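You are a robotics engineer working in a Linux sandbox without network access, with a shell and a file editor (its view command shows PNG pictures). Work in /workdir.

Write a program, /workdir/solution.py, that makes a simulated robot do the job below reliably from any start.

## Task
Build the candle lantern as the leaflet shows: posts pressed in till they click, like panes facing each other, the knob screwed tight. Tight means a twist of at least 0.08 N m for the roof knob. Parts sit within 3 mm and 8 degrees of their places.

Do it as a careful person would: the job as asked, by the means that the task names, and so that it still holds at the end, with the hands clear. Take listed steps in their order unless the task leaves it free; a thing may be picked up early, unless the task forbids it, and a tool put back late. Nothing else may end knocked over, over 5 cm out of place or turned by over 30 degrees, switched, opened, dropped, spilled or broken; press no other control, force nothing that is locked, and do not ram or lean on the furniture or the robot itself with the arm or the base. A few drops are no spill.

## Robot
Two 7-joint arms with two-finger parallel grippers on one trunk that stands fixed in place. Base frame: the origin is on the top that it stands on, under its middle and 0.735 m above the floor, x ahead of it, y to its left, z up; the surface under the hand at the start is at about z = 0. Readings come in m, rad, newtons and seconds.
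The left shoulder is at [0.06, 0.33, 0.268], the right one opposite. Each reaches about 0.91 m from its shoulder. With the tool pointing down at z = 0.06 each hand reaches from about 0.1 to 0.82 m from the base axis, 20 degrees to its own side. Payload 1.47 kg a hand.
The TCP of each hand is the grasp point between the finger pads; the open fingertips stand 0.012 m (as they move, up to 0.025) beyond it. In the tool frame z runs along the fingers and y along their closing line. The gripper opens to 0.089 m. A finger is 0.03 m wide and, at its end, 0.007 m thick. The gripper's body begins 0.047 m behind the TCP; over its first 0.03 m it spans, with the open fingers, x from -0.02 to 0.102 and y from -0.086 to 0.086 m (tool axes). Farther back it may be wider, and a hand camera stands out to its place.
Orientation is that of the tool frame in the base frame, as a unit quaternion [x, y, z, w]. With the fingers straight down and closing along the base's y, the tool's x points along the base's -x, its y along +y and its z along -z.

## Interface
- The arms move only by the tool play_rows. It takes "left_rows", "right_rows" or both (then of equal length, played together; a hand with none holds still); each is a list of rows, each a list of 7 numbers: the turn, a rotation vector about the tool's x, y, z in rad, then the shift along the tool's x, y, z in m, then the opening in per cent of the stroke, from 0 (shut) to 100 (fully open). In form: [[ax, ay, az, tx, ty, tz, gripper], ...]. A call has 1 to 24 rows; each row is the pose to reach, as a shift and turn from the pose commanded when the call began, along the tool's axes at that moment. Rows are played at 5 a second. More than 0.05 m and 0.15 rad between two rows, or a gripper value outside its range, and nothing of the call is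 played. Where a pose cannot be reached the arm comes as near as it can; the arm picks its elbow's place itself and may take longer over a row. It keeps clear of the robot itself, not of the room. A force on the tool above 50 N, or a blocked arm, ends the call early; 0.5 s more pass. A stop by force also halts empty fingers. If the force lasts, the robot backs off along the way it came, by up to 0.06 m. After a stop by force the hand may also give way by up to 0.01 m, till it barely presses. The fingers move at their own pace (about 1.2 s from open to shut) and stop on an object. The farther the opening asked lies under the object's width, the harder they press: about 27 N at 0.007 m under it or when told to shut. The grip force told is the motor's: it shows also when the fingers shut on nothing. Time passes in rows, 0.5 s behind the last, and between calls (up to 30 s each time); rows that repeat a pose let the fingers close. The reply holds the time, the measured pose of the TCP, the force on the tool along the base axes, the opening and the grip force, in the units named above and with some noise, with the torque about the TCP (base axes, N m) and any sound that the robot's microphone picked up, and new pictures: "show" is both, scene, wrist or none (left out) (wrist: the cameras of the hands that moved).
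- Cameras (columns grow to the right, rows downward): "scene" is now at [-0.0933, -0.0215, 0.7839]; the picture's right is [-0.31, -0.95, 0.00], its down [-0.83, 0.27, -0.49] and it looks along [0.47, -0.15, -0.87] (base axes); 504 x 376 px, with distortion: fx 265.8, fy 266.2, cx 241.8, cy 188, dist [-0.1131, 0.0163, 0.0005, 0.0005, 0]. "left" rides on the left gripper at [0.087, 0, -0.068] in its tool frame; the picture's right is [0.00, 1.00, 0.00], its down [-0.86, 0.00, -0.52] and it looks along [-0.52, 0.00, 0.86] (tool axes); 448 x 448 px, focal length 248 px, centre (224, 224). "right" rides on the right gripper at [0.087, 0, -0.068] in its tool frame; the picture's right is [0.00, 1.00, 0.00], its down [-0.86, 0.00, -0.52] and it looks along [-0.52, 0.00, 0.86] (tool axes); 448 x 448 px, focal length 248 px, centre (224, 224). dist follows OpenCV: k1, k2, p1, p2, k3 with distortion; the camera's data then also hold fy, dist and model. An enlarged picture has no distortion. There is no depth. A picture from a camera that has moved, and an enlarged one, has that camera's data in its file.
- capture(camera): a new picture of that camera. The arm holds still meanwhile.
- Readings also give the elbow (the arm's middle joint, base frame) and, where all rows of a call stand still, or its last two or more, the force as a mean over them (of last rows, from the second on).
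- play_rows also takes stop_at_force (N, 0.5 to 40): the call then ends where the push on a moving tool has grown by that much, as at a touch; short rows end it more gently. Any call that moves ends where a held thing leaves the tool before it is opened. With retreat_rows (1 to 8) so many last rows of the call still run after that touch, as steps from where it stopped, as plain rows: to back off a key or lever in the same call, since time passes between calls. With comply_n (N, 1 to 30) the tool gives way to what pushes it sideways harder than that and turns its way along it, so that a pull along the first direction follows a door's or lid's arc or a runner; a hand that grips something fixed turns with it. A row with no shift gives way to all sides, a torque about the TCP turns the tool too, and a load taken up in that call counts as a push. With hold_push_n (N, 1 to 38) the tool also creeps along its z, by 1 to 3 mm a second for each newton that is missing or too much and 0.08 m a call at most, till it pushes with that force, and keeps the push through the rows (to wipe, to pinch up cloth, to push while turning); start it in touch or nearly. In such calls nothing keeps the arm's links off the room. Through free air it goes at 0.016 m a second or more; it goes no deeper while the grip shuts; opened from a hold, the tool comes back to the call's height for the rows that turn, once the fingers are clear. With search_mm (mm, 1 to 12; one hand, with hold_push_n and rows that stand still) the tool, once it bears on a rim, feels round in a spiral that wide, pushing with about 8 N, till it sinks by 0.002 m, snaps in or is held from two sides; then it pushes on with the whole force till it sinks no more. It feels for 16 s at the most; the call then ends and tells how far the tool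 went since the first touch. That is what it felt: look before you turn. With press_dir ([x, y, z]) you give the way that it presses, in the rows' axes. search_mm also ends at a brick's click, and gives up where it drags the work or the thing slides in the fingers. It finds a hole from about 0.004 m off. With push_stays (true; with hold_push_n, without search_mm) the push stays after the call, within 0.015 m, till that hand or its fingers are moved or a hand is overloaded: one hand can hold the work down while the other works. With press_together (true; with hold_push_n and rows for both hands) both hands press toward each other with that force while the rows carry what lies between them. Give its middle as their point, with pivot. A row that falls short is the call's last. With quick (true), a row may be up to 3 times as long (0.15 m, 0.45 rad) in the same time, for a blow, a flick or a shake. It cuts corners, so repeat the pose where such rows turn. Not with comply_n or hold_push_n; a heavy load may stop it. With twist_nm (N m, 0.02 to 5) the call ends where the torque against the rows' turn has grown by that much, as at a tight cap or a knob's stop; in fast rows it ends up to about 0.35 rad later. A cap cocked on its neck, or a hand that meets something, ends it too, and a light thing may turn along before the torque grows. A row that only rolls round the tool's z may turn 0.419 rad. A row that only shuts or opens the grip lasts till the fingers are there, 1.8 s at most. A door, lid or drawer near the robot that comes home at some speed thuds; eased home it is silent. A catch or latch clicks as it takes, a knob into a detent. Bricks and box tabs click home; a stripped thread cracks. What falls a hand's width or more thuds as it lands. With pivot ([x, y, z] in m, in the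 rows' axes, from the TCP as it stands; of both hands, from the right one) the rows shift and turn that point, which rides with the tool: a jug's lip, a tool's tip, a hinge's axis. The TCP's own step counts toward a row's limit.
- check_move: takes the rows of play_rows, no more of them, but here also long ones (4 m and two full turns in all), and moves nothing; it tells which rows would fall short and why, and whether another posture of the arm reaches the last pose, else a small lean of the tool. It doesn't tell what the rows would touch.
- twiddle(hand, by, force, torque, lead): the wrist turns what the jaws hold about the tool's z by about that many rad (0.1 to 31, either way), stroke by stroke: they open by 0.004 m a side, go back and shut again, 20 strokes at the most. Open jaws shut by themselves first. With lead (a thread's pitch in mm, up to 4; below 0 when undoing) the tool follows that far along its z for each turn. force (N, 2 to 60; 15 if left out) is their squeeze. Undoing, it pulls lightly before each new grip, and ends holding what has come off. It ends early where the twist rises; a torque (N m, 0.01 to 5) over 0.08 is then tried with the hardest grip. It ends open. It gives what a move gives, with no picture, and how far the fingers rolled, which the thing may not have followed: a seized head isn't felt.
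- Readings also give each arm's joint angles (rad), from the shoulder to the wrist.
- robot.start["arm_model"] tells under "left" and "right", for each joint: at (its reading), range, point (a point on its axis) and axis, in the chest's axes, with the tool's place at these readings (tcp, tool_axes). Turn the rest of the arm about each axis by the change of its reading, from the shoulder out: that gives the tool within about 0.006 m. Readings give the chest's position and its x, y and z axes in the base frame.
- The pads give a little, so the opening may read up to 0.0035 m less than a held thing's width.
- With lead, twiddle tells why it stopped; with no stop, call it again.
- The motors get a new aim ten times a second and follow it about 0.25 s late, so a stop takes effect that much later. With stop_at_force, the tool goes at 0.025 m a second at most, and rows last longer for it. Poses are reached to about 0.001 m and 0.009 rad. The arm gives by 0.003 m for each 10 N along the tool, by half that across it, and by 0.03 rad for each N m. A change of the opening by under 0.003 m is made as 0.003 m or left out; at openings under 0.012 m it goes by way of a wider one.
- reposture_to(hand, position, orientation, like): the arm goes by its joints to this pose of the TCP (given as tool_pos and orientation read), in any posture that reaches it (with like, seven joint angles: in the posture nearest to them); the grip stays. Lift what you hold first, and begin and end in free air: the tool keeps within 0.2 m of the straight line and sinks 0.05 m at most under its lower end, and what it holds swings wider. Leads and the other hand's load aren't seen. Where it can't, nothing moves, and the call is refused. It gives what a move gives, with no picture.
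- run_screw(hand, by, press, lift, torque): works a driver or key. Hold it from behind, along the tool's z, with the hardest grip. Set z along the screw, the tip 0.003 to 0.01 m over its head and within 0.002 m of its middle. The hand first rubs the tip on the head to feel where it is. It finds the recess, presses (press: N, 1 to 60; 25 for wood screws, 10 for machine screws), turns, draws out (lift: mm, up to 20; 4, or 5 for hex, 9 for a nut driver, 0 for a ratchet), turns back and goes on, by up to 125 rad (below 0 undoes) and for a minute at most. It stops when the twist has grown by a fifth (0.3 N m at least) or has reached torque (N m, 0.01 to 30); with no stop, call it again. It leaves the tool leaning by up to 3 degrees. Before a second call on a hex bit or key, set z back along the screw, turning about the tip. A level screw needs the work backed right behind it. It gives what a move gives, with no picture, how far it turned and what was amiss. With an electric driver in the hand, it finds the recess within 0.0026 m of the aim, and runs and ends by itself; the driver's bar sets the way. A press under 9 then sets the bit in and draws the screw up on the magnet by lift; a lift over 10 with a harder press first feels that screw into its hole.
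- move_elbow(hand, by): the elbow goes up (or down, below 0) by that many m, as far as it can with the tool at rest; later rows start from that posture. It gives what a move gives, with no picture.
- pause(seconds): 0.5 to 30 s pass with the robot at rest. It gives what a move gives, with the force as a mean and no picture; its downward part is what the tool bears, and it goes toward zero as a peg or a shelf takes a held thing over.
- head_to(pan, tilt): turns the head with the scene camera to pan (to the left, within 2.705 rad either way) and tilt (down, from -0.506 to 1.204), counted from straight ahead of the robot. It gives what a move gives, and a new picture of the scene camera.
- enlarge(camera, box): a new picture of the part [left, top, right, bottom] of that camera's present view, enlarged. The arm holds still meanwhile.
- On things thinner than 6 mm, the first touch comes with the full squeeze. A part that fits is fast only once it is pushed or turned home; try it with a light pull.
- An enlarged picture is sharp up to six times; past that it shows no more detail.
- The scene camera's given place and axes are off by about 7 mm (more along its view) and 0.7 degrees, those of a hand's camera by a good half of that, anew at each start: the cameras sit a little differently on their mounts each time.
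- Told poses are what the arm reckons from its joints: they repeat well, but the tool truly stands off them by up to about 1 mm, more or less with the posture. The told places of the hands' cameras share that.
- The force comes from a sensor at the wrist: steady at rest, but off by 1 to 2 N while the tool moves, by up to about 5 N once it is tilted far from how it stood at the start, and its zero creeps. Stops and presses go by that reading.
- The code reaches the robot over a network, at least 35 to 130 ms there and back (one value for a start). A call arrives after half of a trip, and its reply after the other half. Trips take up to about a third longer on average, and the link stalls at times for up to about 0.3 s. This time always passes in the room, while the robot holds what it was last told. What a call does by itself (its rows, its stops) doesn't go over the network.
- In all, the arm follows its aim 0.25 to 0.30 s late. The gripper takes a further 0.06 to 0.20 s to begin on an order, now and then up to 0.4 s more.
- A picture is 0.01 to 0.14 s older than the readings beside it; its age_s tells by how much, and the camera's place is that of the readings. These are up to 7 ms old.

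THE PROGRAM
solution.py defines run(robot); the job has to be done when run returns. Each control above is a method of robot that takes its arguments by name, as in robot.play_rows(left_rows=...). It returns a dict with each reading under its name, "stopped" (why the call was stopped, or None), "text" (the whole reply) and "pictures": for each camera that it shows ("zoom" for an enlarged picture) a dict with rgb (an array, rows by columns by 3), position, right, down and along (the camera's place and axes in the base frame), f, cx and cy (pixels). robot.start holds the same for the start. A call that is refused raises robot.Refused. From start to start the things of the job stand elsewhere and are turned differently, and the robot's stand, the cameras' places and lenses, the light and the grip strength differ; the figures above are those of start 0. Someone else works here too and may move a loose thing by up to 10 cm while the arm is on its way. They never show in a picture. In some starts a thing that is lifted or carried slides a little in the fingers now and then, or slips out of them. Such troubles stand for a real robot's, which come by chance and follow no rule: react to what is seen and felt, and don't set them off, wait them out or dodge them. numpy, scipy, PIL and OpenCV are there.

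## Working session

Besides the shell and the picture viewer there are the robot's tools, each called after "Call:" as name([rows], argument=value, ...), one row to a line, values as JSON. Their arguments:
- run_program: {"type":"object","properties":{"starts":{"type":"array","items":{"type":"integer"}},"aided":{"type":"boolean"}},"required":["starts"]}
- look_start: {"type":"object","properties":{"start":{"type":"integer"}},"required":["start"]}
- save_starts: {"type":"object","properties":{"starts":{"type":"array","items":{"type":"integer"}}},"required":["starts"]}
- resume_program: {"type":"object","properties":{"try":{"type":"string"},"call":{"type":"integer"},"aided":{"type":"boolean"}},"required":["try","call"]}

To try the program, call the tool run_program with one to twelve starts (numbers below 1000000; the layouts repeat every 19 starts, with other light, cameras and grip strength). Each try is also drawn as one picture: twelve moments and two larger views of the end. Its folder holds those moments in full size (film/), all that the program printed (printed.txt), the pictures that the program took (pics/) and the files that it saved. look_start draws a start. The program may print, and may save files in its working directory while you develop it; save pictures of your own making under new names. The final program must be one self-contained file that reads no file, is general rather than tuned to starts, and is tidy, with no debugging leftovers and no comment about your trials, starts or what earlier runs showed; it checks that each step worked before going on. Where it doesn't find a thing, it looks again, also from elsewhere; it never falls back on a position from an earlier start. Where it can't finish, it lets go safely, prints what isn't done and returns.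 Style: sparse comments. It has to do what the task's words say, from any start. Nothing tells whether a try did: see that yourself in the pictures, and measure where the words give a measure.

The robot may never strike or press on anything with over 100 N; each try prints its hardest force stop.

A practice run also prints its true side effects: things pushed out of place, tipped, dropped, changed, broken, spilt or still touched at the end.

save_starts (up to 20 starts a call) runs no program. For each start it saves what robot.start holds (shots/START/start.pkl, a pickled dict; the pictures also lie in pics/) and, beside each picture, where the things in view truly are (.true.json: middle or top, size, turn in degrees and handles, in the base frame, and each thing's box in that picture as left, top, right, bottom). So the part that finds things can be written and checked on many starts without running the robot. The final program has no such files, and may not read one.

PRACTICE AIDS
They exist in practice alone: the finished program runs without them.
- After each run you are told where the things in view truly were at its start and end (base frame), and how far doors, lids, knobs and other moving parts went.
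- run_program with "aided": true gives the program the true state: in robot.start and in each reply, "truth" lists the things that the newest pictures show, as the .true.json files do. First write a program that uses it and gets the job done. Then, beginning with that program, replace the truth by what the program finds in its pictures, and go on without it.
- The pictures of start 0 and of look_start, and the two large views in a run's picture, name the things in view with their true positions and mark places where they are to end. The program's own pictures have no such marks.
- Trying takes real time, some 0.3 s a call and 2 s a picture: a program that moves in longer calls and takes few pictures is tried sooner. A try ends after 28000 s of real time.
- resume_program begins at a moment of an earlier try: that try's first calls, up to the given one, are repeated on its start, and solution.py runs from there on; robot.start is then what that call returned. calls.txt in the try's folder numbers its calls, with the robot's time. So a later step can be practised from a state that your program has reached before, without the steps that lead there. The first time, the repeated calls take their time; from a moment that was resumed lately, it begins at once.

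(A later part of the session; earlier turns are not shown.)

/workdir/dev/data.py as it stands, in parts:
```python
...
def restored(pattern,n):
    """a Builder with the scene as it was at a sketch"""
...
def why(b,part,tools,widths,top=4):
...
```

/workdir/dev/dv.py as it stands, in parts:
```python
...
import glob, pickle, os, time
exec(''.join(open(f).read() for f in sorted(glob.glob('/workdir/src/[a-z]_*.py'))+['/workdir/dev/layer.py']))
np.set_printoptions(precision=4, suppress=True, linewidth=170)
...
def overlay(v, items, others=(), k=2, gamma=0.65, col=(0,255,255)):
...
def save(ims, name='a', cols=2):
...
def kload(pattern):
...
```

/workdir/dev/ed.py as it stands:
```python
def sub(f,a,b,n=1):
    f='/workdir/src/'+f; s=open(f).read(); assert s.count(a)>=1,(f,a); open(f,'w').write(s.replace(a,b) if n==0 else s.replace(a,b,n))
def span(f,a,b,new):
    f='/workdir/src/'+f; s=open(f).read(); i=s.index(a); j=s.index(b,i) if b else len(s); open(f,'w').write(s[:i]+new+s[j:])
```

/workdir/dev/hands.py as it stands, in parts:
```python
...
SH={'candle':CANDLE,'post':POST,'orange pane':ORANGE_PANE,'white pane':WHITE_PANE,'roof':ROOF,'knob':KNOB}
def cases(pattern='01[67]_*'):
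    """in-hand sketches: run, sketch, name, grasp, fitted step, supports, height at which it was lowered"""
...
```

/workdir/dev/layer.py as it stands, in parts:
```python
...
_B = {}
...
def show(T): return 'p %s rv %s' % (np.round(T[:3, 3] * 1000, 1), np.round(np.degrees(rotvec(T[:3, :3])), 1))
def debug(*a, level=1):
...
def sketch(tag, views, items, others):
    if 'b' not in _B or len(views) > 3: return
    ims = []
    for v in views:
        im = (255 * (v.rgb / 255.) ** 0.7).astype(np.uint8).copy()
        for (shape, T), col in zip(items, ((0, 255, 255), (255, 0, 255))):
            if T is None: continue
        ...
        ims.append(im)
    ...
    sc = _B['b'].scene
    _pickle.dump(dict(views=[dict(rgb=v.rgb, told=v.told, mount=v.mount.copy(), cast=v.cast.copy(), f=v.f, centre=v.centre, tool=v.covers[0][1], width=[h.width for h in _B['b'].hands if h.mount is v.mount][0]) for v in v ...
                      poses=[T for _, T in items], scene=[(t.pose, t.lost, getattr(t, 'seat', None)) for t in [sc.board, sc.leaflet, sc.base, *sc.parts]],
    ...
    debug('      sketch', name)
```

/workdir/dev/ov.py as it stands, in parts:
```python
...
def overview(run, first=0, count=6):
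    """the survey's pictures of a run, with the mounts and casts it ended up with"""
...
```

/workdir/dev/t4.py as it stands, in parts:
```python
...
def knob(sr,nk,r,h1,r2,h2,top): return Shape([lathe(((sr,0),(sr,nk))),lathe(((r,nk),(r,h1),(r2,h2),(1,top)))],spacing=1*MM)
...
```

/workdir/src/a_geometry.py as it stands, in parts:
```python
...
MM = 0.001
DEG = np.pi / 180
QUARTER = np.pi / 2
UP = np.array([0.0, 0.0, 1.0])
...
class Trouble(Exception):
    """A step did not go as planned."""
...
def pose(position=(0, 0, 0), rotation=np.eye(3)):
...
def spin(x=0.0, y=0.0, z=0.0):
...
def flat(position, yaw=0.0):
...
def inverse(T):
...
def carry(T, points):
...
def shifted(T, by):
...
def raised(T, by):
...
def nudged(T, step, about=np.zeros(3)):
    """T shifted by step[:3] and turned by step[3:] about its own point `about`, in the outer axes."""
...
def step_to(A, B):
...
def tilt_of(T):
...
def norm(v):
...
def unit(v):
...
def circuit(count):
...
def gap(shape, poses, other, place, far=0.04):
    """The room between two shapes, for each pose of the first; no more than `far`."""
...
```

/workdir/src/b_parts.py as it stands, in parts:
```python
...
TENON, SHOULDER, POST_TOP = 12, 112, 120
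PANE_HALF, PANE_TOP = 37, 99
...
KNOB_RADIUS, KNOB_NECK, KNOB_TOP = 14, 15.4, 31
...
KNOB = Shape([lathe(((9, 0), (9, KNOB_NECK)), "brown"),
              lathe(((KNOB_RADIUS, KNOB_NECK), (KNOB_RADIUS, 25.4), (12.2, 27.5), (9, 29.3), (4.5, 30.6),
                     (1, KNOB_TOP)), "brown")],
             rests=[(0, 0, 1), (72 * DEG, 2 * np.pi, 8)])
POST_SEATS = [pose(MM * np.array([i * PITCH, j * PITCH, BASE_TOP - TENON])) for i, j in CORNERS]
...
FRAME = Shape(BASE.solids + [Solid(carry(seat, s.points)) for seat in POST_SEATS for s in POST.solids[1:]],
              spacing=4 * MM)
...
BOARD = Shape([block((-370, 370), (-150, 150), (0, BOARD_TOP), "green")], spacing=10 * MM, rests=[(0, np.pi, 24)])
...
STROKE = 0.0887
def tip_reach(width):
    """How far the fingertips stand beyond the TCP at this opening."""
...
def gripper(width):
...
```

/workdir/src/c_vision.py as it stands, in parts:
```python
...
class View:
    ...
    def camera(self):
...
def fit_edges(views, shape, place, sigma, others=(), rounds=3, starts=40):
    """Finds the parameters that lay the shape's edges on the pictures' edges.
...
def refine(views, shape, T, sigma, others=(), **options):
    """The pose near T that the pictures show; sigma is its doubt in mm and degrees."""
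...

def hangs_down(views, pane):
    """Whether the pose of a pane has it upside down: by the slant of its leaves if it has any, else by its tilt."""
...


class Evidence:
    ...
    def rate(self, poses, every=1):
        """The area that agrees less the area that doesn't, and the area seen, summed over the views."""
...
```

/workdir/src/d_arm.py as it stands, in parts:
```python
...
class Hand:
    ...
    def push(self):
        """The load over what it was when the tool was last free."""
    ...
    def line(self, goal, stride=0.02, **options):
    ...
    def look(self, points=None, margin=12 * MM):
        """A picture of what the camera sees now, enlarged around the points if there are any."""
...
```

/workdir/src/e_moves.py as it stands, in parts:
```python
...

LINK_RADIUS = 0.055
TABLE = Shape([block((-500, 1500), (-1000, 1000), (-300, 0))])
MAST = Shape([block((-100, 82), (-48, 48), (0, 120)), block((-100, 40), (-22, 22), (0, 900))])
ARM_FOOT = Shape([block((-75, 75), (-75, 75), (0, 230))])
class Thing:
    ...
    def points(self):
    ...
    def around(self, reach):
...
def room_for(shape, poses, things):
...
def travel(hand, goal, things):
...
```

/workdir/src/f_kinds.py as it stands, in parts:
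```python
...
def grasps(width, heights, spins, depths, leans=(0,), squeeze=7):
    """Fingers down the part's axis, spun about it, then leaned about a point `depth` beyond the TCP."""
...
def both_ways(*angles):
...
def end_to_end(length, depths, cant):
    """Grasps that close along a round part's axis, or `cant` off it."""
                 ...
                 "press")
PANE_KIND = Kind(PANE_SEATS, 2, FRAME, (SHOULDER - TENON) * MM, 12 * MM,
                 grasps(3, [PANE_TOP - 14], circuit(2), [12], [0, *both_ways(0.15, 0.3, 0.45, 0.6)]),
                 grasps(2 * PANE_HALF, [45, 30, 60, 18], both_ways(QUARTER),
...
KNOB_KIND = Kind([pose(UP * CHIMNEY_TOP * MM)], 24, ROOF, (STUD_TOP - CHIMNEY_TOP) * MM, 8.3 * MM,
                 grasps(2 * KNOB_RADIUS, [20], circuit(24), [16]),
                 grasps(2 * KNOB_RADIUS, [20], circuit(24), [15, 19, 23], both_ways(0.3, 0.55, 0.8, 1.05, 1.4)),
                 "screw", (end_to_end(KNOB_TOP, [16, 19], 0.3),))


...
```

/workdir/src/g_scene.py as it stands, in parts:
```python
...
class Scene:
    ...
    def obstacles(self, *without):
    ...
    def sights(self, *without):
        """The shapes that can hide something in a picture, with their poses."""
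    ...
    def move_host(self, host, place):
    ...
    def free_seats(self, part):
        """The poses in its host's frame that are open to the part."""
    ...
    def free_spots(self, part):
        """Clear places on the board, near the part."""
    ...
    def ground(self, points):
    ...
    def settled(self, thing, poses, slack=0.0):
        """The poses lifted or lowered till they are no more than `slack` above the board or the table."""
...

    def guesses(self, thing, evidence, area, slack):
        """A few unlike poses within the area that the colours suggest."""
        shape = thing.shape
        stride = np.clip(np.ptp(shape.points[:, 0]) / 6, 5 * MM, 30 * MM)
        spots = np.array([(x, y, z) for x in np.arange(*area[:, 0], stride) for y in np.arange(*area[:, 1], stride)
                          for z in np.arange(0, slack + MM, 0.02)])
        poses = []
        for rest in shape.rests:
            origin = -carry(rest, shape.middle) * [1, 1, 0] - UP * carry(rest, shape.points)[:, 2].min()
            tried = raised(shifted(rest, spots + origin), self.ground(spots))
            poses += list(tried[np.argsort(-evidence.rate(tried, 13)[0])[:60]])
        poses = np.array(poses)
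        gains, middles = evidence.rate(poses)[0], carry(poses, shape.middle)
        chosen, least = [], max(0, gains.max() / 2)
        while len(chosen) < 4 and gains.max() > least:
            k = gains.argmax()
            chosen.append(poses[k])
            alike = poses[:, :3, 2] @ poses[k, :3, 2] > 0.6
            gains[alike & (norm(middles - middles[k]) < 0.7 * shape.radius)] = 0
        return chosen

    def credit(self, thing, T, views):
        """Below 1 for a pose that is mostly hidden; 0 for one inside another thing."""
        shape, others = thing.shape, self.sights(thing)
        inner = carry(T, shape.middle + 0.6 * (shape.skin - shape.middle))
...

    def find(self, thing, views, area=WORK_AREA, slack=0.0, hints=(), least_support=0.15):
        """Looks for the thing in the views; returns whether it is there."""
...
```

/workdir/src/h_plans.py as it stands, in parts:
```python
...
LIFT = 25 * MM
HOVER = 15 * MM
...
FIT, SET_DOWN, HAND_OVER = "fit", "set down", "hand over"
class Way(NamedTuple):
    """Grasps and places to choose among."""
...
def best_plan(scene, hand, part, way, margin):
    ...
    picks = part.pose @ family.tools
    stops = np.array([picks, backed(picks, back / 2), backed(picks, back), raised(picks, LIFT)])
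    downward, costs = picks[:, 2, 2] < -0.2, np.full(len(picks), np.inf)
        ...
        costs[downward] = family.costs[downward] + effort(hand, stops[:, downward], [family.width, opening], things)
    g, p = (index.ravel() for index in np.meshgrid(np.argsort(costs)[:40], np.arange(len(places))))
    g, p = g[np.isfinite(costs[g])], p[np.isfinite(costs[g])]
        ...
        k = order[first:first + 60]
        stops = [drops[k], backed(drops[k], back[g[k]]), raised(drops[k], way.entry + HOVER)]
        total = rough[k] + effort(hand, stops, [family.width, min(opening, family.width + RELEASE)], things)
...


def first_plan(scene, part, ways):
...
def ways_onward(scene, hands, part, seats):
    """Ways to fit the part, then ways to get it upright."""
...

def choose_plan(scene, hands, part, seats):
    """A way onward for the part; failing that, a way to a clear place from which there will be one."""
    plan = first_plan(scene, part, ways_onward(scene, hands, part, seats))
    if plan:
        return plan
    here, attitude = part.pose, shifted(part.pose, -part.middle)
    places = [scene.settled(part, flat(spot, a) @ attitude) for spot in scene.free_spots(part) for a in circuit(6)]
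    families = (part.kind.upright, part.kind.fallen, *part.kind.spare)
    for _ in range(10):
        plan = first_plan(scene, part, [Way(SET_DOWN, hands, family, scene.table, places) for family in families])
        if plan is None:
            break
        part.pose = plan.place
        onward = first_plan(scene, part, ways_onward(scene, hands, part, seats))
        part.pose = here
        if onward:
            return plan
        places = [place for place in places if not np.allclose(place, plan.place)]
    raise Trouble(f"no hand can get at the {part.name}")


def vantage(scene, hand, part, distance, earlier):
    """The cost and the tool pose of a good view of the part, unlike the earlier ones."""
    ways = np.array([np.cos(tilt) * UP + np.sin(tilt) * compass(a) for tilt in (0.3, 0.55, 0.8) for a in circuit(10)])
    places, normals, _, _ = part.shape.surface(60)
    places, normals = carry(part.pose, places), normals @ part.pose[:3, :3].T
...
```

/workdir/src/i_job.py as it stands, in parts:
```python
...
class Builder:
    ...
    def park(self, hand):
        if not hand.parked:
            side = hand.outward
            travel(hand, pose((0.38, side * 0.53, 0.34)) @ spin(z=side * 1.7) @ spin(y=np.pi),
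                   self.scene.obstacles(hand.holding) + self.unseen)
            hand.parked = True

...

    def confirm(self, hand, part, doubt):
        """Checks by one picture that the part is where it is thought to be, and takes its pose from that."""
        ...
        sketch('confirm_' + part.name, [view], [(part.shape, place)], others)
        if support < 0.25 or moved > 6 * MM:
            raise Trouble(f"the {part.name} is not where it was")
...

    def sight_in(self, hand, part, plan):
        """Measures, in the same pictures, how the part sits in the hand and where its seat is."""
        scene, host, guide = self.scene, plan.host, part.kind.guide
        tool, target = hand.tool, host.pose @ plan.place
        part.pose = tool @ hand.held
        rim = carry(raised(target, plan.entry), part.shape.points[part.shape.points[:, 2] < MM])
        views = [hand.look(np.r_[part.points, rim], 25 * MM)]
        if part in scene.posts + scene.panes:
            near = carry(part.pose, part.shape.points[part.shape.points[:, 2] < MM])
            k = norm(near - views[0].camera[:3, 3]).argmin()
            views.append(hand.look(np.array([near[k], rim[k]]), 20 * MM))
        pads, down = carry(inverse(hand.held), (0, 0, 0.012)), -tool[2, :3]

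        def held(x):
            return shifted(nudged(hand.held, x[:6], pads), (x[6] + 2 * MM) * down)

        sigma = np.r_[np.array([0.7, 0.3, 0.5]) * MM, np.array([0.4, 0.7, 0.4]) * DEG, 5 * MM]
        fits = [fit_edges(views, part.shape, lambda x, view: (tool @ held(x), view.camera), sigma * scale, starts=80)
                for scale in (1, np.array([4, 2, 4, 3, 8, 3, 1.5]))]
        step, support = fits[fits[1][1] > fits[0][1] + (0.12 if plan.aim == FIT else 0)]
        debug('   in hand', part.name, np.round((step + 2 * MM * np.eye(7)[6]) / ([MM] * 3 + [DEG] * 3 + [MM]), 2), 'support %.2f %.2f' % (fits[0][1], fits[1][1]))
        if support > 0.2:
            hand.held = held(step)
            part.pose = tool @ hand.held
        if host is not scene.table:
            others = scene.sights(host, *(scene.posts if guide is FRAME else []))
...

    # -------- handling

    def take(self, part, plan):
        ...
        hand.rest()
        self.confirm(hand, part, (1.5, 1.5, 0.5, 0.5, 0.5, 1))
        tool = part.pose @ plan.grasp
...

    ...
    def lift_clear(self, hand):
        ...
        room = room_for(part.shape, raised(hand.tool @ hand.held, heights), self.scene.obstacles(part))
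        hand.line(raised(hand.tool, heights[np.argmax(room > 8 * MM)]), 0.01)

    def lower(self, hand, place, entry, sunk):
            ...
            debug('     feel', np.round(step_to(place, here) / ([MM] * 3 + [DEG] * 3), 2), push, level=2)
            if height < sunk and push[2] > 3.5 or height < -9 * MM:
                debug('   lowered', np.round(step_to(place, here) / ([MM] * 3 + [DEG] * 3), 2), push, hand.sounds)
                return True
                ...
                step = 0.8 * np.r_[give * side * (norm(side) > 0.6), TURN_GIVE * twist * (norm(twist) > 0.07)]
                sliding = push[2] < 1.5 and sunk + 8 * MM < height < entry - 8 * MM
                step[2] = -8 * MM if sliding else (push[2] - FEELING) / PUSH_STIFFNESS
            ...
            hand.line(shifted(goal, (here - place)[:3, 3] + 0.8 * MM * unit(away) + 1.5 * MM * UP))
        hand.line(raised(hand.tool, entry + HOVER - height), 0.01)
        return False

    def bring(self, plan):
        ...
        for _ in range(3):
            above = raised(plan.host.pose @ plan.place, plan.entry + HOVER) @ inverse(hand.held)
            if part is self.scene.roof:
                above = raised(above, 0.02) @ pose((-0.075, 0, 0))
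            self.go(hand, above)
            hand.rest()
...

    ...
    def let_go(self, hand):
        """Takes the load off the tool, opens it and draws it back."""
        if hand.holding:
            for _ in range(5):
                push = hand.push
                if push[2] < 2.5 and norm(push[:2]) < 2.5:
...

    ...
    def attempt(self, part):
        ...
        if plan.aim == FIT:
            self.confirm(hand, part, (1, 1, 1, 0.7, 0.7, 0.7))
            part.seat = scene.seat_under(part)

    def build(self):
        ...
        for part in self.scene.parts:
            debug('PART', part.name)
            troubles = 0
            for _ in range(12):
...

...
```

```bash
cd /workdir && cp -r src dev/src_017 && python3 - <<'E'
import sys; sys.path.insert(0,'dev')
from ed import *
# rests of the knob
sub('b_parts.py',"rests=[(0, 0, 1), (72 * DEG, 2 * np.pi, 8)])","rests=[(0, 0, 1), (90 * DEG, 2 * np.pi, 8), (150 * DEG, 2 * np.pi, 4)])")
# room under what is carried
sub('e_moves.py',"LINK_RADIUS = 0.055\n","LINK_RADIUS = 0.055\nSAG = 25 * MM  # room kept under what is carried, as it may slide in the fingers\n")
sub('e_moves.py',"""        if hand.holding:
            room = np.minimum(room, room_for(hand.holding.shape, tools @ hand.held, things))
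""","""        for sag in (0, SAG) if hand.holding else ():
            room = np.minimum(room, room_for(hand.holding.shape, raised(tools @ hand.held, -sag), things))
""")
sub('h_plans.py',"raised(picks, LIFT)])","raised(picks, LIFT + SAG)])")
sub('h_plans.py',"raised(drops[k], way.entry + HOVER)]","raised(drops[k], way.entry + HOVER + SAG)]")
sub('i_job.py',"heights[np.argmax(room > 8 * MM)]), 0.01)","heights[np.argmax(room > 8 * MM)] + SAG), 0.01)")
sub('i_job.py',"""plan.entry + HOVER) @ inverse(hand.held)
            if part is self.scene.roof:
                above = raised(above, 0.02) @ pose((-0.075, 0, 0))
""","""plan.entry + HOVER + SAG) @ inverse(hand.held)
            if part is self.scene.roof:
                above = above @ pose((-0.075, 0, 0))
""")
sub('i_job.py',"hand.line(raised(hand.tool, entry + HOVER - height), 0.01)","hand.line(raised(hand.tool, entry + HOVER + SAG - height), 0.01)")
sub('i_job.py',"""            if height < sunk and push[2] > 3.5 or height < -9 * MM:
""","""            if norm((here - place)[:2, 3]) > 6 * MM:
                break
            if height < sunk and push[2] > 3.5 or height < -9 * MM:
""")
sub('i_job.py',"sliding = push[2] < 1.5 and sunk + 8 * MM < height < entry - 8 * MM","sliding = push[2] < 1.5 and 20 * MM < height < entry - 8 * MM")
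# grasps
sub('f_kinds.py',"(SHOULDER - TENON) * MM, 12 * MM,","(SHOULDER - TENON) * MM, 25 * MM,")
sub('f_kinds.py',"grasps(3, [PANE_TOP - 14], circuit(2)","grasps(3, [PANE_TOP - 30, PANE_TOP - 14], circuit(2)")
sub('f_kinds.py','''"screw", (end_to_end(KNOB_TOP, [16, 19], 0.3),))''','''"screw", (end_to_end(KNOB_TOP, [16, 19], 0.3),
                           grasps(18, [8], circuit(24), [18, 21, 24], both_ways(1.8, 2.1, 2.4, 2.7))))''')
sub('h_plans.py',"""    here, attitude = part.pose, shifted(part.pose, -part.middle)
    places = [scene.settled(part, flat(spot, a) @ attitude) for spot in scene.free_spots(part) for a in circuit(6)]
""","""    here, attitude = part.pose, shifted(part.pose, -part.middle)
    if part is scene.knob and tilt_of(here) > 115 * DEG:
        attitude = spin(x=QUARTER) @ pose(-part.shape.middle)
    places = [scene.settled(part, flat(spot, a) @ attitude) for spot in scene.free_spots(part) for a in circuit(6)]
""")
# guesses on and off the board
span('g_scene.py',"    def guesses(","    def credit(",'''    def guesses(self, thing, evidence, area, slack):
        """A few unlike poses within the area that the colours suggest, on the board and off it."""
        shape = thing.shape
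        stride = np.clip(np.ptp(shape.points[:, 0]) / 6, 5 * MM, 30 * MM)
        grid = np.array([(x, y, z) for x in np.arange(*area[:, 0], stride) for y in np.arange(*area[:, 1], stride)
                         for z in np.arange(0, slack + MM, 0.02)])
        for level in np.unique(self.ground(grid)):
            spots, poses = grid[self.ground(grid) == level] + level * UP, []
            for rest in shape.rests:
                origin = -carry(rest, shape.middle) * [1, 1, 0] - UP * carry(rest, shape.points)[:, 2].min()
                tried = shifted(rest, spots + origin)
                poses += list(tried[np.argsort(-evidence.rate(tried, 13)[0])[:60]])
            poses = np.array(poses)
            gains, middles = evidence.rate(poses)[0], carry(poses, shape.middle)
            least = max(0, gains.max() / 2)
            for _ in range(8 if thing is self.knob else 4):
                k = gains.argmax()
                if gains[k] <= least:
                    break
                yield poses[k]
                alike = poses[:, :3, 2] @ poses[k, :3, 2] > 0.6
                gains[alike & (norm(middles - middles[k]) < 0.7 * shape.radius)] = 0

''')
# parking in view of the lantern
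sub('i_job.py','''        if not hand.parked:
            side = hand.outward
            travel(hand, pose((0.38, side * 0.53, 0.34)) @ spin(z=side * 1.7) @ spin(y=np.pi),
                   self.scene.obstacles(hand.holding) + self.unseen)
''','''        """Takes the hand aside, from where its camera sees the other hand's work."""
        if not hand.parked:
            side, hand.opening = hand.outward, STROKE
            travel(hand, pose((0.34, side * 0.47, 0.34)) @ spin(z=-side * 1.3) @ spin(y=np.pi - 0.55),
                   self.scene.obstacles() + self.unseen)
''')
sub('i_job.py',"def confirm(self, hand, part, doubt):","def confirm(self, hand, part, doubt, least_support):")
sub('i_job.py',"if support < 0.25 or moved > 6 * MM:","if support < least_support or moved > 6 * MM:")
sub('i_job.py',"(1.5, 1.5, 0.5, 0.5, 0.5, 1))","(1.5, 1.5, 0.5, 0.5, 0.5, 1), 0.25)")
sub('i_job.py',"(1, 1, 1, 0.7, 0.7, 0.7))","(1, 1, 1, 0.7, 0.7, 0.7), 0.48)")
span('i_job.py',"    def sight_in(","    # -------- handling",'''    def sight_in(self, hand, part, plan):
        """Measures, in the same pictures, how the part sits in the hand and where its seat is."""
        scene, host, guide = self.scene, plan.host, part.kind.guide
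        tool, target = hand.tool, host.pose @ plan.place
        part.pose = tool @ hand.held
        foot = part.shape.points[part.shape.points[:, 2] < MM]
        rim = carry(raised(target, plan.entry), foot)
        views, side_view = [hand.look(np.r_[part.points, rim], 25 * MM)], None
        if part in scene.posts + scene.panes:
            near = carry(part.pose, foot)
            k = norm(near - views[0].camera[:3, 3]).argmin()
            views.append(hand.look(np.array([near[k], rim[k]]), 20 * MM))
            side_view = next(other for other in self.hands if other is not hand).look(part.points - SAG / 2 * UP, SAG)
            side_view.covers += views[0].covers + scene.sights(part)
        hand.held = measure_hold(views, side_view, part.shape, tool, hand.held, hand.width, firm=plan.aim == FIT)
        part.pose = tool @ hand.held
        if host is not scene.table:
            others = scene.sights(host, *(scene.posts if guide is FRAME else []))
            place, support = refine(views, guide, host.pose, (1.2, 1.2, 0.4, 0, 0, 0.7), others)
            debug('   guide', np.round(step_to(host.pose, place) / ([MM] * 3 + [DEG] * 3), 2), 'support %.2f' % support, show(place))
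            if support > 0.2:
                scene.move_host(host, place)
        sketch('hand_' + part.name, views + [side_view] * bool(side_view), [(part.shape, part.pose), (guide, host.pose)], [])

''')
sub('c_vision.py',"def hangs_down(",'''def measure_hold(views, side_view, shape, tool, held, width, firm):
    """The pose of a held shape in the tool's frame. It may have slid down, and may have shifted and turned too."""
    pads, down = carry(inverse(held), (0, 0, 0.012)), -tool[2, :3]
    depth = tip_reach(width) - carry(held, shape.points)[:, 2].min()

    def hold(x, slid):
        return shifted(nudged(held, x[:6], pads), (x[6] + slid) * down)

    def place(slid, x, view):
        return tool @ hold(x, slid), view.camera @ pose((*x[7:], 0)) if view is side_view else view.camera

    best, most = held, 0.2
    for slid in np.arange(2 * MM, depth, 10 * MM):
        for shift, swing, cost in (((0.7, 0.3, 0.5), (0.4, 0.7, 0.4), 0), ((3, 0.6, 2), (3, 5, 1.5), 0.1 * firm)):
            sigma = np.r_[np.multiply(shift, MM), np.radians(swing), 5 * MM, 1.5 * MM, 1.5 * MM]
            x, support = fit_edges(views + [side_view] * bool(side_view), shape, functools.partial(place, slid), sigma,
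                                   starts=80)
            merit = support - cost - 0.02 * (slid > 5 * MM)
            debug('     hold', np.round((x + slid * np.eye(9)[6]) / ([MM] * 3 + [DEG] * 3 + [MM] * 3), 2), 'support %.2f' % support, level=2)
            if merit > most:
                best, most = hold(x, slid), merit
                debug(None, _B.update(hold=(np.round((x + slid * np.eye(9)[6]) / ([MM] * 3 + [DEG] * 3 + [MM] * 3), 2), 'support %.2f %.2f' % (support, merit))))
    debug('   in hand', _B.get('part'), *_B['hold'], level=2)
    return best


def hangs_down(''')
sub('i_job.py',"            debug('PART', part.name)\n","            debug('PART', part.name, _B.update(part=part.name) or '')\n")
s=open('dev/layer.py').read()
s=s.replace("tool=v.covers[0][1],","tool=v.covers[0][1], covers=len(v.covers),")
open('dev/layer.py','w').write(s)
E
cd dev && python3 - <<'E'
from hands import *
for c in cases('017_*'):
    if (c['run'],c['k']) in (('017_start20','k031'),('017_start57','k036'),('017_start57','k037'),('017_start57','k038'),('017_start56','k033'),('017_start57','k025'),('017_start54','k039'),('017_start33','k002'),('017_start33','k006')):
        V,d=kload(c['run']+'/'+c['k']); t=time.time()
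        tool=V[0].covers[0][1]; _B['level']=1
        w=0.003 if 'pane' in c['name'] else 0.028
        measure_hold(V,None,SH[c['name']],tool,inverse(c['grasp']),w,True)
        print(c['run'],c['k'],c['name'],*_B['hold'],'was',c['step'][6],c['low'],'%.1f s'%(time.time()-t))
E
```

```text
Traceback (most recent call last):
  File "<stdin>", line 5, in <module>
NameError: name '_B' is not defined
```

```bash
cd /workdir/dev && python3 - <<'E'
from hands import *
from dv import _B
for c in cases('017_*'):
    if (c['run'],c['k']) in (('017_start20','k031'),('017_start57','k036'),('017_start57','k037'),('017_start57','k038'),('017_start56','k033'),('017_start57','k025'),('017_start54','k039'),('017_start33','k003'),('017_start33','k007')):
        V,d=kload(c['run']+'/'+c['k']); t=time.time()
        tool=V[0].covers[0][1]; _B['level']=1
        w=0.003 if 'pane' in c['name'] else 0.028
        measure_hold(V,None,SH[c['name']],tool,inverse(c['grasp']),w,True)
        print(c['run'],c['k'],c['name'],_B['hold'][0][:7].tolist(),_B['hold'][1],'was',c['step'][6],c['low'],'%.1f s'%(time.time()-t))
E
```

```text
017_start20 k031 white pane [0.98, 0.99, 0.47, -6.6, 0.37, -0.4, 24.74] support 0.73 0.61 was 8.81 1.92 0.2 s
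017_start33 k003 candle [-0.22, -0.23, -0.01, -0.02, 0.16, 0.0, 0.9] support 0.72 0.72 was -0.1 0.49 0.1 s
017_start33 k007 post [-0.35, -0.14, -0.02, 0.24, 0.04, -0.02, -0.39] support 0.64 0.64 was -0.59 1.17 1.0 s
017_start54 k039 roof [0.03, 0.32, 0.03, -0.36, 0.69, 1.93, 5.82] support 0.59 0.59 was 5.26 0.58 0.5 s
017_start56 k033 white pane [-0.89, -0.02, -0.01, -0.44, -1.18, -0.35, 11.0] support 0.71 0.69 was 18.11 -0.13 0.2 s
017_start57 k025 orange pane [0.98, 0.97, 1.22, -0.08, 2.77, -1.18, 18.84] support 0.81 0.69 was 16.35 3.46 0.2 s
017_start57 k036 white pane [4.67, -0.54, 0.95, -0.11, -2.27, -0.06, 7.85] support 0.74 0.64 was 8.42 nan 0.2 s
017_start57 k037 white pane [-0.0, 0.19, -0.01, -0.5, -1.15, 0.24, 21.1] support 0.72 0.70 was 3.66 nan 0.2 s
017_start57 k038 white pane [-0.96, -0.2, 0.0, -0.22, 0.24, 0.12, 20.92] support 0.66 0.64 was 9.98 nan 0.2 s
```

```bash
cd /workdir/dev && python3 - <<'E'
from ov import *
from dv import _B
b,_,d=restored('017_start57/k001',57); sc=b.scene
V=overview('017_start57')
for p in sc.panes[2:]:
    t=time.time(); sc.find(p,V); print(time.time()-t)
for k in ('k050','k051','k052','k044','k048'):
    b,V,d=restored('017_start46/'+k,46); sc=b.scene
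    t=time.time(); _B['level']=2 if k=='k050' else 1
    print(k, sc.find(sc.knob,V,sc.knob.around(0.025),0.025,[sc.knob.pose],0.3), 'tilt %.0f'%np.degrees(tilt_of(sc.knob.pose)), '%.1f s'%(time.time()-t))
    if k=='k050':
        _B['level']=1; keep=(b,V)
b,V=keep; sc=b.scene
save([overlay(v,[(KNOB,sc.knob.pose)],k=1) for v in V])
t=time.time(); plan=choose_plan(sc,b.hands,sc.knob,sc.free_seats(sc.knob)); print(plan.aim,plan.hand.side,plan.cost,plan.width,show(plan.grasp),show(plan.place),time.time()-t)
print('pick z',(sc.knob.pose@plan.grasp)[:3,2],'drop z',(plan.place@plan.grasp)[:3,2])
E
```

```text
   found white pane p [670.58  40.4    9.52] rv [ 2.44 -0.71  0.28] support 0.49 
3.135348320007324
   found white pane p [792.27 -99.29  14.31] rv [-4.44 -5.27  1.46] support 0.39 
3.0536561012268066
     find knob p [ 364.13 -109.01    9.63] rv [ 7.11  0.3  35.57] gain 872 ratio 0.57 support 0.21
     find knob p [ 381.87 -109.19   23.42] rv [ 71.06 -69.41 -67.94] gain 919 ratio 0.64 support 0.21
     find knob p [ 381.92 -109.16   23.47] rv [ 71.12 -70.02 -67.55] gain 911 ratio 0.64 support 0.21
     find knob p [ 366.53 -117.9    38.04] rv [  26.92 -169.83  -45.25] gain 871 ratio 0.63 support 0.50
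     find knob p [ 366.54 -117.88   38.04] rv [-43.23 168.08  45.68] gain 914 ratio 0.66 support 0.50
     find knob p [349.42 -97.75  22.77] rv [84.   42.74 40.27] gain 751 ratio 0.51 support 0.14
     find knob p [ 356.44 -101.45   17.07] rv [57.83 18.5  37.05] gain 845 ratio 0.59 support 0.21
     find knob p [ 363.81 -109.18    9.49] rv [ 6.74  2.47 32.6 ] gain 857 ratio 0.56 support 0.21
     find knob p [ 367.85 -105.25   14.47] rv [30.29 -9.93 12.44] gain 814 ratio 0.56 support 0.21
     find knob p [369.25 -99.71  36.67] rv [143.58 -43.35 -11.9 ] gain 686 ratio 0.51 support 0.18
     find knob p [ 366.51 -117.91   38.05] rv [-148.59  -23.86    2.76] gain 974 ratio 0.69 support 0.51
     find knob p [ 347.01 -107.36   22.12] rv [74.02 62.84 62.5 ] gain 771 ratio 0.52 support 0.15
     find knob p [ 348.47 -114.37   27.73] rv [91.12 79.17 78.8 ] gain 800 ratio 0.58 support 0.16
   found knob p [ 366.51 -117.91   38.92] rv [-148.59  -23.86    2.76] support 0.51 
k050 True tilt 150 1.1 s
   found knob p [ 366.51 -118.04   38.94] rv [  17.21 -169.16  -44.03] support 0.46 
k051 True tilt 151 1.1 s
   found knob p [ 366.65 -117.85   38.95] rv [  21.54 -169.76  -44.61] support 0.49 
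k052 True tilt 151 1.1 s
   found knob p [ 323.88 -130.18    9.04] rv [  0.18   0.23 -22.31] support 0.40 
k044 True tilt 0 1.3 s
   found knob p [355.63 -53.     9.03] rv [ 0.04  0.19 43.03] support 0.55 
k048 True tilt 0 1.5 sTraceback (most recent call last):
  File "<stdin>", line 15, in <module>
  File "<string>", line 1219, in choose_plan
dv.Trouble: no hand can get at the knob
```

View /workdir/v/a.png

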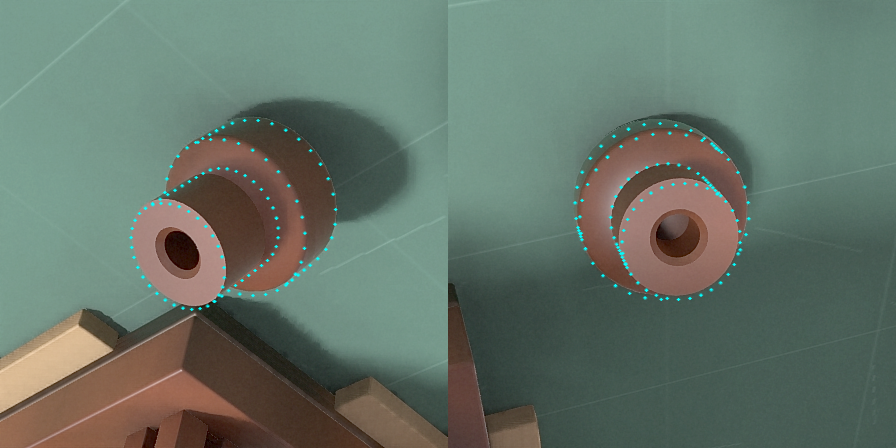

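```bash
cd /workdir/dev && python3 - <<'E'
from ov import *
from dv import _B
b,V,d=restored('017_start46/k050',46); sc=b.scene; k=sc.knob
sc.find(k,V,k.around(0.025),0.025,[k.pose],0.3)
g=KNOB_KIND.spare[1]; T=k.pose@g.tools; T=T[T[:,2,2]<-0.2]
why(b,k,T,[g.width,g.width+8*MM])
print([s.round(3) for s in sc.free_spots(k)])
_B['level']=2
for tilt in (None,150,165,180):
    if tilt: k.pose=sc.settled(k,flat(sc.free_spots(k)[0],1.0)@spin(x=tilt*DEG))
    for name,att in (('lying',spin(x=QUARTER)@pose(-KNOB.middle)),('same',shifted(k.pose,-k.middle))):
        places=[sc.settled(k,flat(s,a)@att) for s in sc.free_spots(k) for a in circuit(6)]
        print(tilt,name); first_plan(sc,k,[Way(SET_DOWN,b.hands,g,sc.table,places)])
E
```

```text
   found knob p [ 366.51 -117.91   38.92] rv [-148.59  -23.86    2.76] support 0.51 
left reachable 310 of 456 best room [13.3 13.3 12.2 12.2] strain [0. 0. 0. 0.] tool z [ 0.27  0.28 -0.92] x [ 0.84 -0.54  0.09]
right reachable 373 of 456 best room [13.3 12.2 12.2 11.1] strain [0.17 0.29 0.09 0.6 ] tool z [ 0.27  0.28 -0.92] x [ 0.84 -0.54  0.09]
[array([ 0.298, -0.078,  0.009]), array([ 0.21 , -0.137,  0.009]), array([0.474, 0.097, 0.009]), array([ 0.151, -0.049,  0.009])]
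None lying
   plans set down 0.01 [None, None]
   plans set down 0.004 [None, None]
None same
   plans set down 0.01 [5.66, 5.46]
150 lying
   plans set down 0.01 [7.25, 7.32]
150 same
   plans set down 0.01 [4.87, 5.16]
165 lying
   plans set down 0.01 [None, 8.31]
165 same
   plans set down 0.01 [5.4, 5.6]
180 lying
   plans set down 0.01 [None, None]
   plans set down 0.004 [None, 8.16]
180 same
   plans set down 0.01 [5.37, 5.74]
```

```bash
cd /workdir && python3 - <<'E'
import sys; sys.path.insert(0,'dev')
from ed import *
span('h_plans.py',"def choose_plan(","def vantage(",'''def choose_plan(scene, hands, part, seats):
    """A way onward for the part; failing that, a way to a clear place from which there will be one."""
    plan = first_plan(scene, part, ways_onward(scene, hands, part, seats))
    if plan:
        return plan
    here, kind = part.pose, part.kind
    overturned = part is scene.knob and tilt_of(here) > 115 * DEG
    for attitude in [spin(x=QUARTER)] * overturned + [here]:
        attitude = shifted(attitude, -carry(attitude, part.shape.middle))
        places = [scene.settled(part, flat(spot, a) @ attitude) for spot in scene.free_spots(part) for a in circuit(6)]
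        for _ in range(10):
            plan = first_plan(scene, part, [Way(SET_DOWN, hands, family, scene.table, places)
                                            for family in (kind.upright, kind.fallen, *kind.spare)])
            if plan is None:
                break
            part.pose = plan.place
            onward = overturned or first_plan(scene, part, ways_onward(scene, hands, part, seats))
            part.pose = here
            if onward:
                return plan
            places = [place for place in places if not np.allclose(place, plan.place)]
    raise Trouble(f"no hand can get at the {part.name}")


''')
sub('h_plans.py',"np.argsort(costs)[:40]","np.argsort(costs)[:100]")
E
cd dev; cat t15.py | head -30; python3 - <<'E'
from ov import *
from dv import _B
b,V,d=restored('017_start46/k050',46); sc=b.scene; k=sc.knob
sc.find(k,V,k.around(0.025),0.025,[k.pose],0.3)
start=k.pose
for tilt in (None,125,150,165,180):
    k.pose=start
    if tilt: k.pose=sc.settled(k,flat([0.3,0.0,0],1.0)@spin(x=tilt*DEG))
    for i in range(5):
        t=time.time(); p=choose_plan(sc,b.hands,k,sc.free_seats(k))
        print(tilt,p.aim,p.host.name,p.hand.side,'%.1f'%p.cost,p.width,'pick z %.2f drop z %.2f'%((k.pose@p.grasp)[2,2],(p.host.pose@p.place@p.grasp)[2,2]),'-> tilt %.0f'%np.degrees(tilt_of(p.place)),p.place[:2,3].round(2),'%.1f s'%(time.time()-t))
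        k.pose=p.host.pose@p.place
        if p.aim==FIT or p.host is not sc.table: break
E
```

```text
from data import *
import sys
for n in map(int,sys.argv[1:]):
    b=surveyed(n); sc=b.scene; b.hands[0].parked=True; print('=====',n)
    for part in sc.parts:
        t=time.time(); v=[vantage(sc,h,part,0.16+part.shape.radius,[])[0] for h in b.hands]; t1=time.time()
        try: p=choose_plan(sc,b.hands,part,sc.free_seats(part))
        except Trouble as e: print(e); break
        print(part.name,np.round(v,2),p.hand.side,'%.2f'%p.cost,p.aim,p.opening,show(p.grasp),'->',show(p.place),'t %.1f %.1f'%(t1-t,time.time()-t1))
        for h in b.hands: h.parked=h is not p.hand
        part.seat=p.place; part.pose=p.host.pose@p.place
   found knob p [ 366.51 -117.91   38.92] rv [-148.59  -23.86    2.76] support 0.51 Traceback (most recent call last):
  File "<stdin>", line 10, in <module>
  File "<string>", line 1206, in choose_plan
TypeError: can't multiply sequence by non-int of type 'numpy.bool'
```

```bash
cd /workdir && sed -i 's/for attitude in \[spin(x=QUARTER)\] \* overturned + \[here\]:/for attitude in (spin(x=QUARTER), here) if overturned else (here,):/' src/h_plans.py && cd dev && python3 - <<'E'
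from ov import *
from dv import _B
b,V,d=restored('017_start46/k050',46); sc=b.scene; k=sc.knob
sc.find(k,V,k.around(0.025),0.025,[k.pose],0.3)
start=k.pose
for tilt in (None,125,150,165,180):
    k.pose=start
    if tilt: k.pose=sc.settled(k,flat([0.3,0.0,0],1.0)@spin(x=tilt*DEG))
    for i in range(5):
        t=time.time(); p=choose_plan(sc,b.hands,k,sc.free_seats(k))
        print(tilt,p.aim,p.host.name,p.hand.side,'%.1f'%p.cost,p.width,'pick z %.2f drop z %.2f'%((k.pose@p.grasp)[2,2],(p.host.pose@p.place@p.grasp)[2,2]),'-> tilt %.0f'%np.degrees(tilt_of(p.place)),p.place[:2,3].round(2),'%.1f s'%(time.time()-t))
        k.pose=p.host.pose@p.place
        if p.aim==FIT or p.host is not sc.table: break
E
python3 t15.py 0 8 2>&1 | grep -v found | sed -e 's/  */ /g' | cut -c1-170
```

```text
   found knob p [ 366.51 -117.91   38.92] rv [-148.59  -23.86    2.76] support 0.51 
None set down table right 5.5 0.018000000000000002 pick z -0.84 drop z -0.84 -> tilt 150 [ 0.3  -0.09] 18.2 s
None set down table right 4.8 0.018000000000000002 pick z -0.86 drop z -0.86 -> tilt 150 [ 0.3  -0.09] 16.1 s
None set down table right 4.8 0.018000000000000002 pick z -0.86 drop z -0.86 -> tilt 150 [ 0.3  -0.09] 16.2 s
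None set down table right 4.8 0.018000000000000002 pick z -0.86 drop z -0.86 -> tilt 150 [ 0.3  -0.09] 16.5 s
None set down table right 4.8 0.018000000000000002 pick z -0.86 drop z -0.86 -> tilt 150 [ 0.3  -0.09] 16.7 s
125 set down table right 6.7 0.018000000000000002 pick z -1.00 drop z -0.86 -> tilt 90 [0.46 0.1 ] 9.6 s
125 set down roof right 6.1 0.028 pick z -0.95 drop z -0.17 -> tilt 0 [0. 0.] 3.4 s
150 set down table left 5.5 0.018000000000000002 pick z -0.93 drop z -0.93 -> tilt 150 [ 0.29 -0.07] 18.9 s
150 set down table left 7.2 0.018000000000000002 pick z -0.85 drop z -0.83 -> tilt 90 [ 0.28 -0.07] 6.1 s
150 set down roof left 5.2 0.028 pick z -0.99 drop z -0.17 -> tilt 0 [0. 0.] 5.3 s
165 set down table left 5.5 0.018000000000000002 pick z -0.86 drop z -0.86 -> tilt 165 [ 0.29 -0.08] 16.8 s
165 set down table right 8.4 0.018000000000000002 pick z -0.70 drop z -0.83 -> tilt 90 [0.46 0.1 ] 5.9 s
165 set down roof right 6.1 0.028 pick z -0.95 drop z -0.17 -> tilt 0 [0. 0.] 3.4 s
180 set down table left 5.7 0.018000000000000002 pick z -0.74 drop z -0.74 -> tilt 180 [ 0.3  -0.08] 18.6 s
180 set down table right 8.2 0.018000000000000002 pick z -0.50 drop z -0.83 -> tilt 90 [0.46 0.1 ] 12.5 s
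180 set down roof right 6.1 0.028 pick z -0.95 drop z -0.17 -> tilt 0 [0. 0.] 4.0 s
===== 0
candle [1.06 0.5 ] right 1.66 fit 0.0582 p [-0. 0. 31.] rv [ 46.59 173.87 -0. ] -> p [ 0. 0. 20.] rv [ -0. -0. -90.] t 0.2 1.0
post [1.15 0.44] right 0.07 fit 0.038000000000000006 p [-0. 0. 75.] rv [ 0. 180. 0.] -> p [42. 42. 8.] rv [ -0. -0. -90.] t 0.2 0.4
post [1.3 0.99] right 0.12 fit 0.038000000000000006 p [-0. 0. 75.] rv [ 0. 180. 0.] -> p [-42. -42. 8.] rv [ 0. 0. 180.] t 0.2 0.4
post [1.08 0.68] right 0.13 fit 0.038000000000000006 p [-0. 0. 75.] rv [ 0. 180. 0.] -> p [ 42. -42. 8.] rv [ 0. 0. 180.] t 0.2 0.4
post [1.2 0.53] right 0.13 fit 0.038000000000000006 p [-0. 0. 75.] rv [ 0. 180. 0.] -> p [-42. 42. 8.] rv [ 0. 0. 180.] t 0.2 0.3
orange pane [1.67 1.27] right 0.58 fit 0.023 p [ 0. -0. 81.] rv [-180. 0. 0.] -> p [ -0. -42. 20.] rv [ 0. 0. -0.] t 0.2 0.7
orange pane [1.23 1.57] left 3.97 fit 0.023 p [-5.22 0. 95.81] rv [175.46 -0. 40.16] -> p [ 0. 42. 20.] rv [ 0. 0. 180.] t 0.2 0.2
white pane [1.13 1.4 ] left 0.66 fit 0.023 p [ 0. -0. 81.] rv [-180. 0. 0.] -> p [-42. 0. 20.] rv [ 0. 0. 90.] t 0.2 0.5
white pane [1.51 1.27] right 2.96 fit 0.023 p [-3.55 0. 96.46] rv [177.98 -0. 26.9 ] -> p [42. 0. 20.] rv [ -0. -0. -90.] t 0.2 0.2
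roof [1.06 0.48] right 0.43 fit 0.048 p [-0. 0. 53.] rv [ 23.49 178.46 -0. ] -> p [ 0. 0. 120.] rv [ -0. -0. -90.] t 0.2 0.6
knob [1.07 0.6 ] right 0.66 fit 0.048 p [-0. 0. 36.] rv [ 23.49 178.46 -0. ] -> p [ 0. 0. 42.] rv [0. 0. 0.] t 0.2 0.7
===== 8
candle [2.02 0.72] right 4.62 set down 0.0582 p [13.64 -3.65 30.63] rv [ -19.03 -144.56 -5.89] -> p [445.85 94.52 9. ] rv [ 0. 0. -45.] t 0.2 1.4
post [1.08 0.8 ] right 0.02 fit 0.038000000000000006 p [-0. 0. 75.] rv [ 0. 180. 0.] -> p [-42. 42. 8.] rv [0. 0. 0.] t 0.2 0.3
post [1.3 0.92] right 0.12 fit 0.038000000000000006 p [-0. 0. 75.] rv [ 0. 180. 0.] -> p [42. 42. 8.] rv [0. 0. 0.] t 0.2 0.3
post [1.08 0.63] right 0.13 fit 0.038000000000000006 p [ 0. 0. 75.] rv [127.28 127.28 -0. ] -> p [ 42. -42. 8.] rv [0. 0. 0.] t 0.2 0.4
post [1.08 0.81] right 0.15 fit 0.038000000000000006 p [-0. 0. 75.] rv [ 0. 180. 0.] -> p [-42. -42. 8.] rv [ -0. -0. -90.] t 0.2 0.3
orange pane [1.6 1.25] right 0.56 fit 0.023 p [ 0. -0. 81.] rv [-180. 0. 0.] -> p [42. 0. 20.] rv [ 0. 0. 90.] t 0.2 0.6
orange pane [1.21 1.47] right 2.05 fit 0.023 p [-3.55 0. 96.46] rv [ 0. 162.81 0. ] -> p [-42. 0. 20.] rv [ -0. -0. -90.] t 0.2 0.4
white pane [1.21 0.9 ] right 0.64 fit 0.023 p [ 0. -0. 81.] rv [-180. 0. 0.] -> p [ 0. 42. 20.] rv [ 0. 0. -0.] t 0.2 0.7
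white pane [1.21 0.89] right 1.21 fit 0.023 p [-1.79 0. 80.87] rv [179.49 -0. 13.49] -> p [ -0. -42. 20.] rv [ 0. 0. -0.] t 0.2 0.4
roof [1.07 0.46] right 0.66 fit 0.048 p [-0. 0. 53.] rv [ 68.88 166.3 -0. ] -> p [ 0. 0. 120.] rv [0. 0. 0.] t 0.2 0.6
knob [1.05 0.46] right 1.09 fit 0.048 p [-0. 0. 36.] rv [ 68.88 166.3 -0. ] -> p [ 0. 0. 42.] rv [ 0. 0. 30.] t 0.2 0.7
```

```bash
cd /workdir && python3 - <<'E'
import sys; sys.path.insert(0,'dev')
from ed import *
sub('f_kinds.py',"grasps(18, [8], circuit(24), [18, 21, 24], both_ways(1.8, 2.1, 2.4, 2.7))","grasps(2 * KNOB_RADIUS, [19], circuit(24), [18, 21], both_ways(1.9, 2.1, 2.3, 2.5))")
sub('h_plans.py',"""    for attitude in (spin(x=QUARTER), here) if overturned else (here,):
""","""    lying = spin(*(QUARTER - tilt_of(here)) * unit(np.cross(UP, here[:3, 2]))) @ here
    for attitude in (lying, here) if overturned else (here,):
""")
E
cd dev && python3 - <<'E'
from ov import *
from dv import _B
b,V,d=restored('017_start46/k050',46); sc=b.scene; k=sc.knob
sc.find(k,V,k.around(0.025),0.025,[k.pose],0.3)
start=k.pose
for tilt in (None,125,150,165,179):
    k.pose=start
    if tilt: k.pose=sc.settled(k,flat([0.3,0.0,0],1.0)@spin(x=tilt*DEG)@spin(z=0.4))
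    for i in range(5):
        t=time.time(); p=choose_plan(sc,b.hands,k,sc.free_seats(k))
        print(tilt,p.aim,p.host.name,p.hand.side,'%.1f'%p.cost,p.width,'pick z %.2f drop z %.2f'%((k.pose@p.grasp)[2,2],(p.host.pose@p.place@p.grasp)[2,2]),'-> tilt %.0f'%np.degrees(tilt_of(p.place)),p.place[:2,3].round(2),'%.1f s'%(time.time()-t))
        k.pose=p.host.pose@p.place
        if p.aim==FIT or p.host is not sc.table: break
E
```

```text
   found knob p [ 366.51 -117.91   38.92] rv [-148.59  -23.86    2.76] support 0.51 
None set down table right 12.6 0.028 pick z -0.92 drop z -0.92 -> tilt 150 [ 0.3  -0.09] 14.3 s
None set down table left 8.5 0.028 pick z -0.86 drop z -0.86 -> tilt 90 [ 0.3  -0.09] 5.9 s
None set down table right 5.5 0.028 pick z -0.86 drop z -0.50 -> tilt 0 [0.47 0.1 ] 2.0 s
None fit roof right 1.4 0.028 pick z -1.00 drop z -1.00 -> tilt 0 [0. 0.] 0.7 s
125 set down table right 9.4 0.028 pick z -0.99 drop z -0.86 -> tilt 90 [ 0.28 -0.07] 10.6 s
125 set down table right 7.0 0.028 pick z -0.86 drop z -0.50 -> tilt 0 [0.47 0.1 ] 1.9 s
125 fit roof right 1.4 0.028 pick z -1.00 drop z -1.00 -> tilt 0 [0. 0.] 0.7 s
150 set down table right 7.0 0.028 pick z -0.99 drop z -0.99 -> tilt 150 [ 0.29 -0.07] 12.2 s
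150 set down table right 6.8 0.028 pick z -0.99 drop z -0.99 -> tilt 150 [ 0.29 -0.07] 13.1 s
150 set down table right 6.8 0.028 pick z -0.99 drop z -0.99 -> tilt 150 [ 0.29 -0.07] 13.4 s
150 set down table right 6.8 0.028 pick z -0.99 drop z -0.99 -> tilt 150 [ 0.29 -0.07] 13.7 s
150 set down table right 6.8 0.028 pick z -0.99 drop z -0.99 -> tilt 150 [ 0.29 -0.07] 14.3 s
165 set down table left 9.5 0.028 pick z -0.92 drop z -0.92 -> tilt 165 [ 0.29 -0.08] 10.2 s
165 set down table left 9.2 0.028 pick z -0.92 drop z -0.92 -> tilt 165 [ 0.29 -0.08] 8.9 s
165 set down table left 9.2 0.028 pick z -0.92 drop z -0.92 -> tilt 165 [ 0.29 -0.08] 9.0 s
165 set down table left 9.2 0.028 pick z -0.92 drop z -0.92 -> tilt 165 [ 0.29 -0.08] 8.7 s
165 set down table left 9.2 0.028 pick z -0.92 drop z -0.92 -> tilt 165 [ 0.29 -0.08] 8.6 sTraceback (most recent call last):
  File "<stdin>", line 10, in <module>
  File "<string>", line 1221, in choose_plan
dv.Trouble: no hand can get at the knob
```

```bash
cd /workdir/dev && python3 - <<'E'
from ov import *
from dv import _B
b,V,d=restored('017_start46/k050',46); sc=b.scene; k=sc.knob
k.pose=here=sc.settled(k,flat([0.3,-0.07,0],1.0)@spin(x=165*DEG)@spin(z=0.4))
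lying = spin(*(100*DEG - tilt_of(here)) * unit(np.cross(UP, here[:3, 2]))) @ here
place=sc.settled(k,flat([0.3,-0.07,0])@shifted(lying,-carry(lying,KNOB.middle)))
for hgt in (19,16):
  for dep in (18,21,24):
    row=[]
    for lean in (1.9,2.1,2.3,2.5,2.7):
        g=grasps(28,[hgt],circuit(24),[dep],both_ways(lean))
        r=[np.min([gap(gripper(w),T@g.tools,BOARD,sc.board.pose) for w in (0.028,0.036)],axis=0) for T in (here,place)]
        i=np.minimum(*r).argmax(); row.append('%5.1f/%5.1f'%(r[0][i]*1000,r[1][i]*1000))
    print(hgt,dep,*row)
E
```

```text
19 18  -4.0/ -2.1  -3.7/  0.9  -2.2/ -1.2  -0.2/ -2.8   2.3/ -3.9
19 21  -2.9/  6.4  -1.5/  3.7   0.3/  1.3   2.6/ -0.7   5.3/ -2.1
19 24  -1.2/  9.3   0.6/  6.5   2.8/  3.8   5.4/  1.5   8.2/ -0.4
16 18  -1.6/  4.0  -0.8/  1.4   0.7/ -0.7   2.7/ -2.3   5.2/ -3.3
16 21   0.0/  6.9   1.4/  4.2   3.2/  1.8   5.5/ -0.1   8.2/ -1.6
16 24   1.7/  9.9   3.5/  7.0   5.7/  4.4   8.3/  2.0  11.1/  0.1
```

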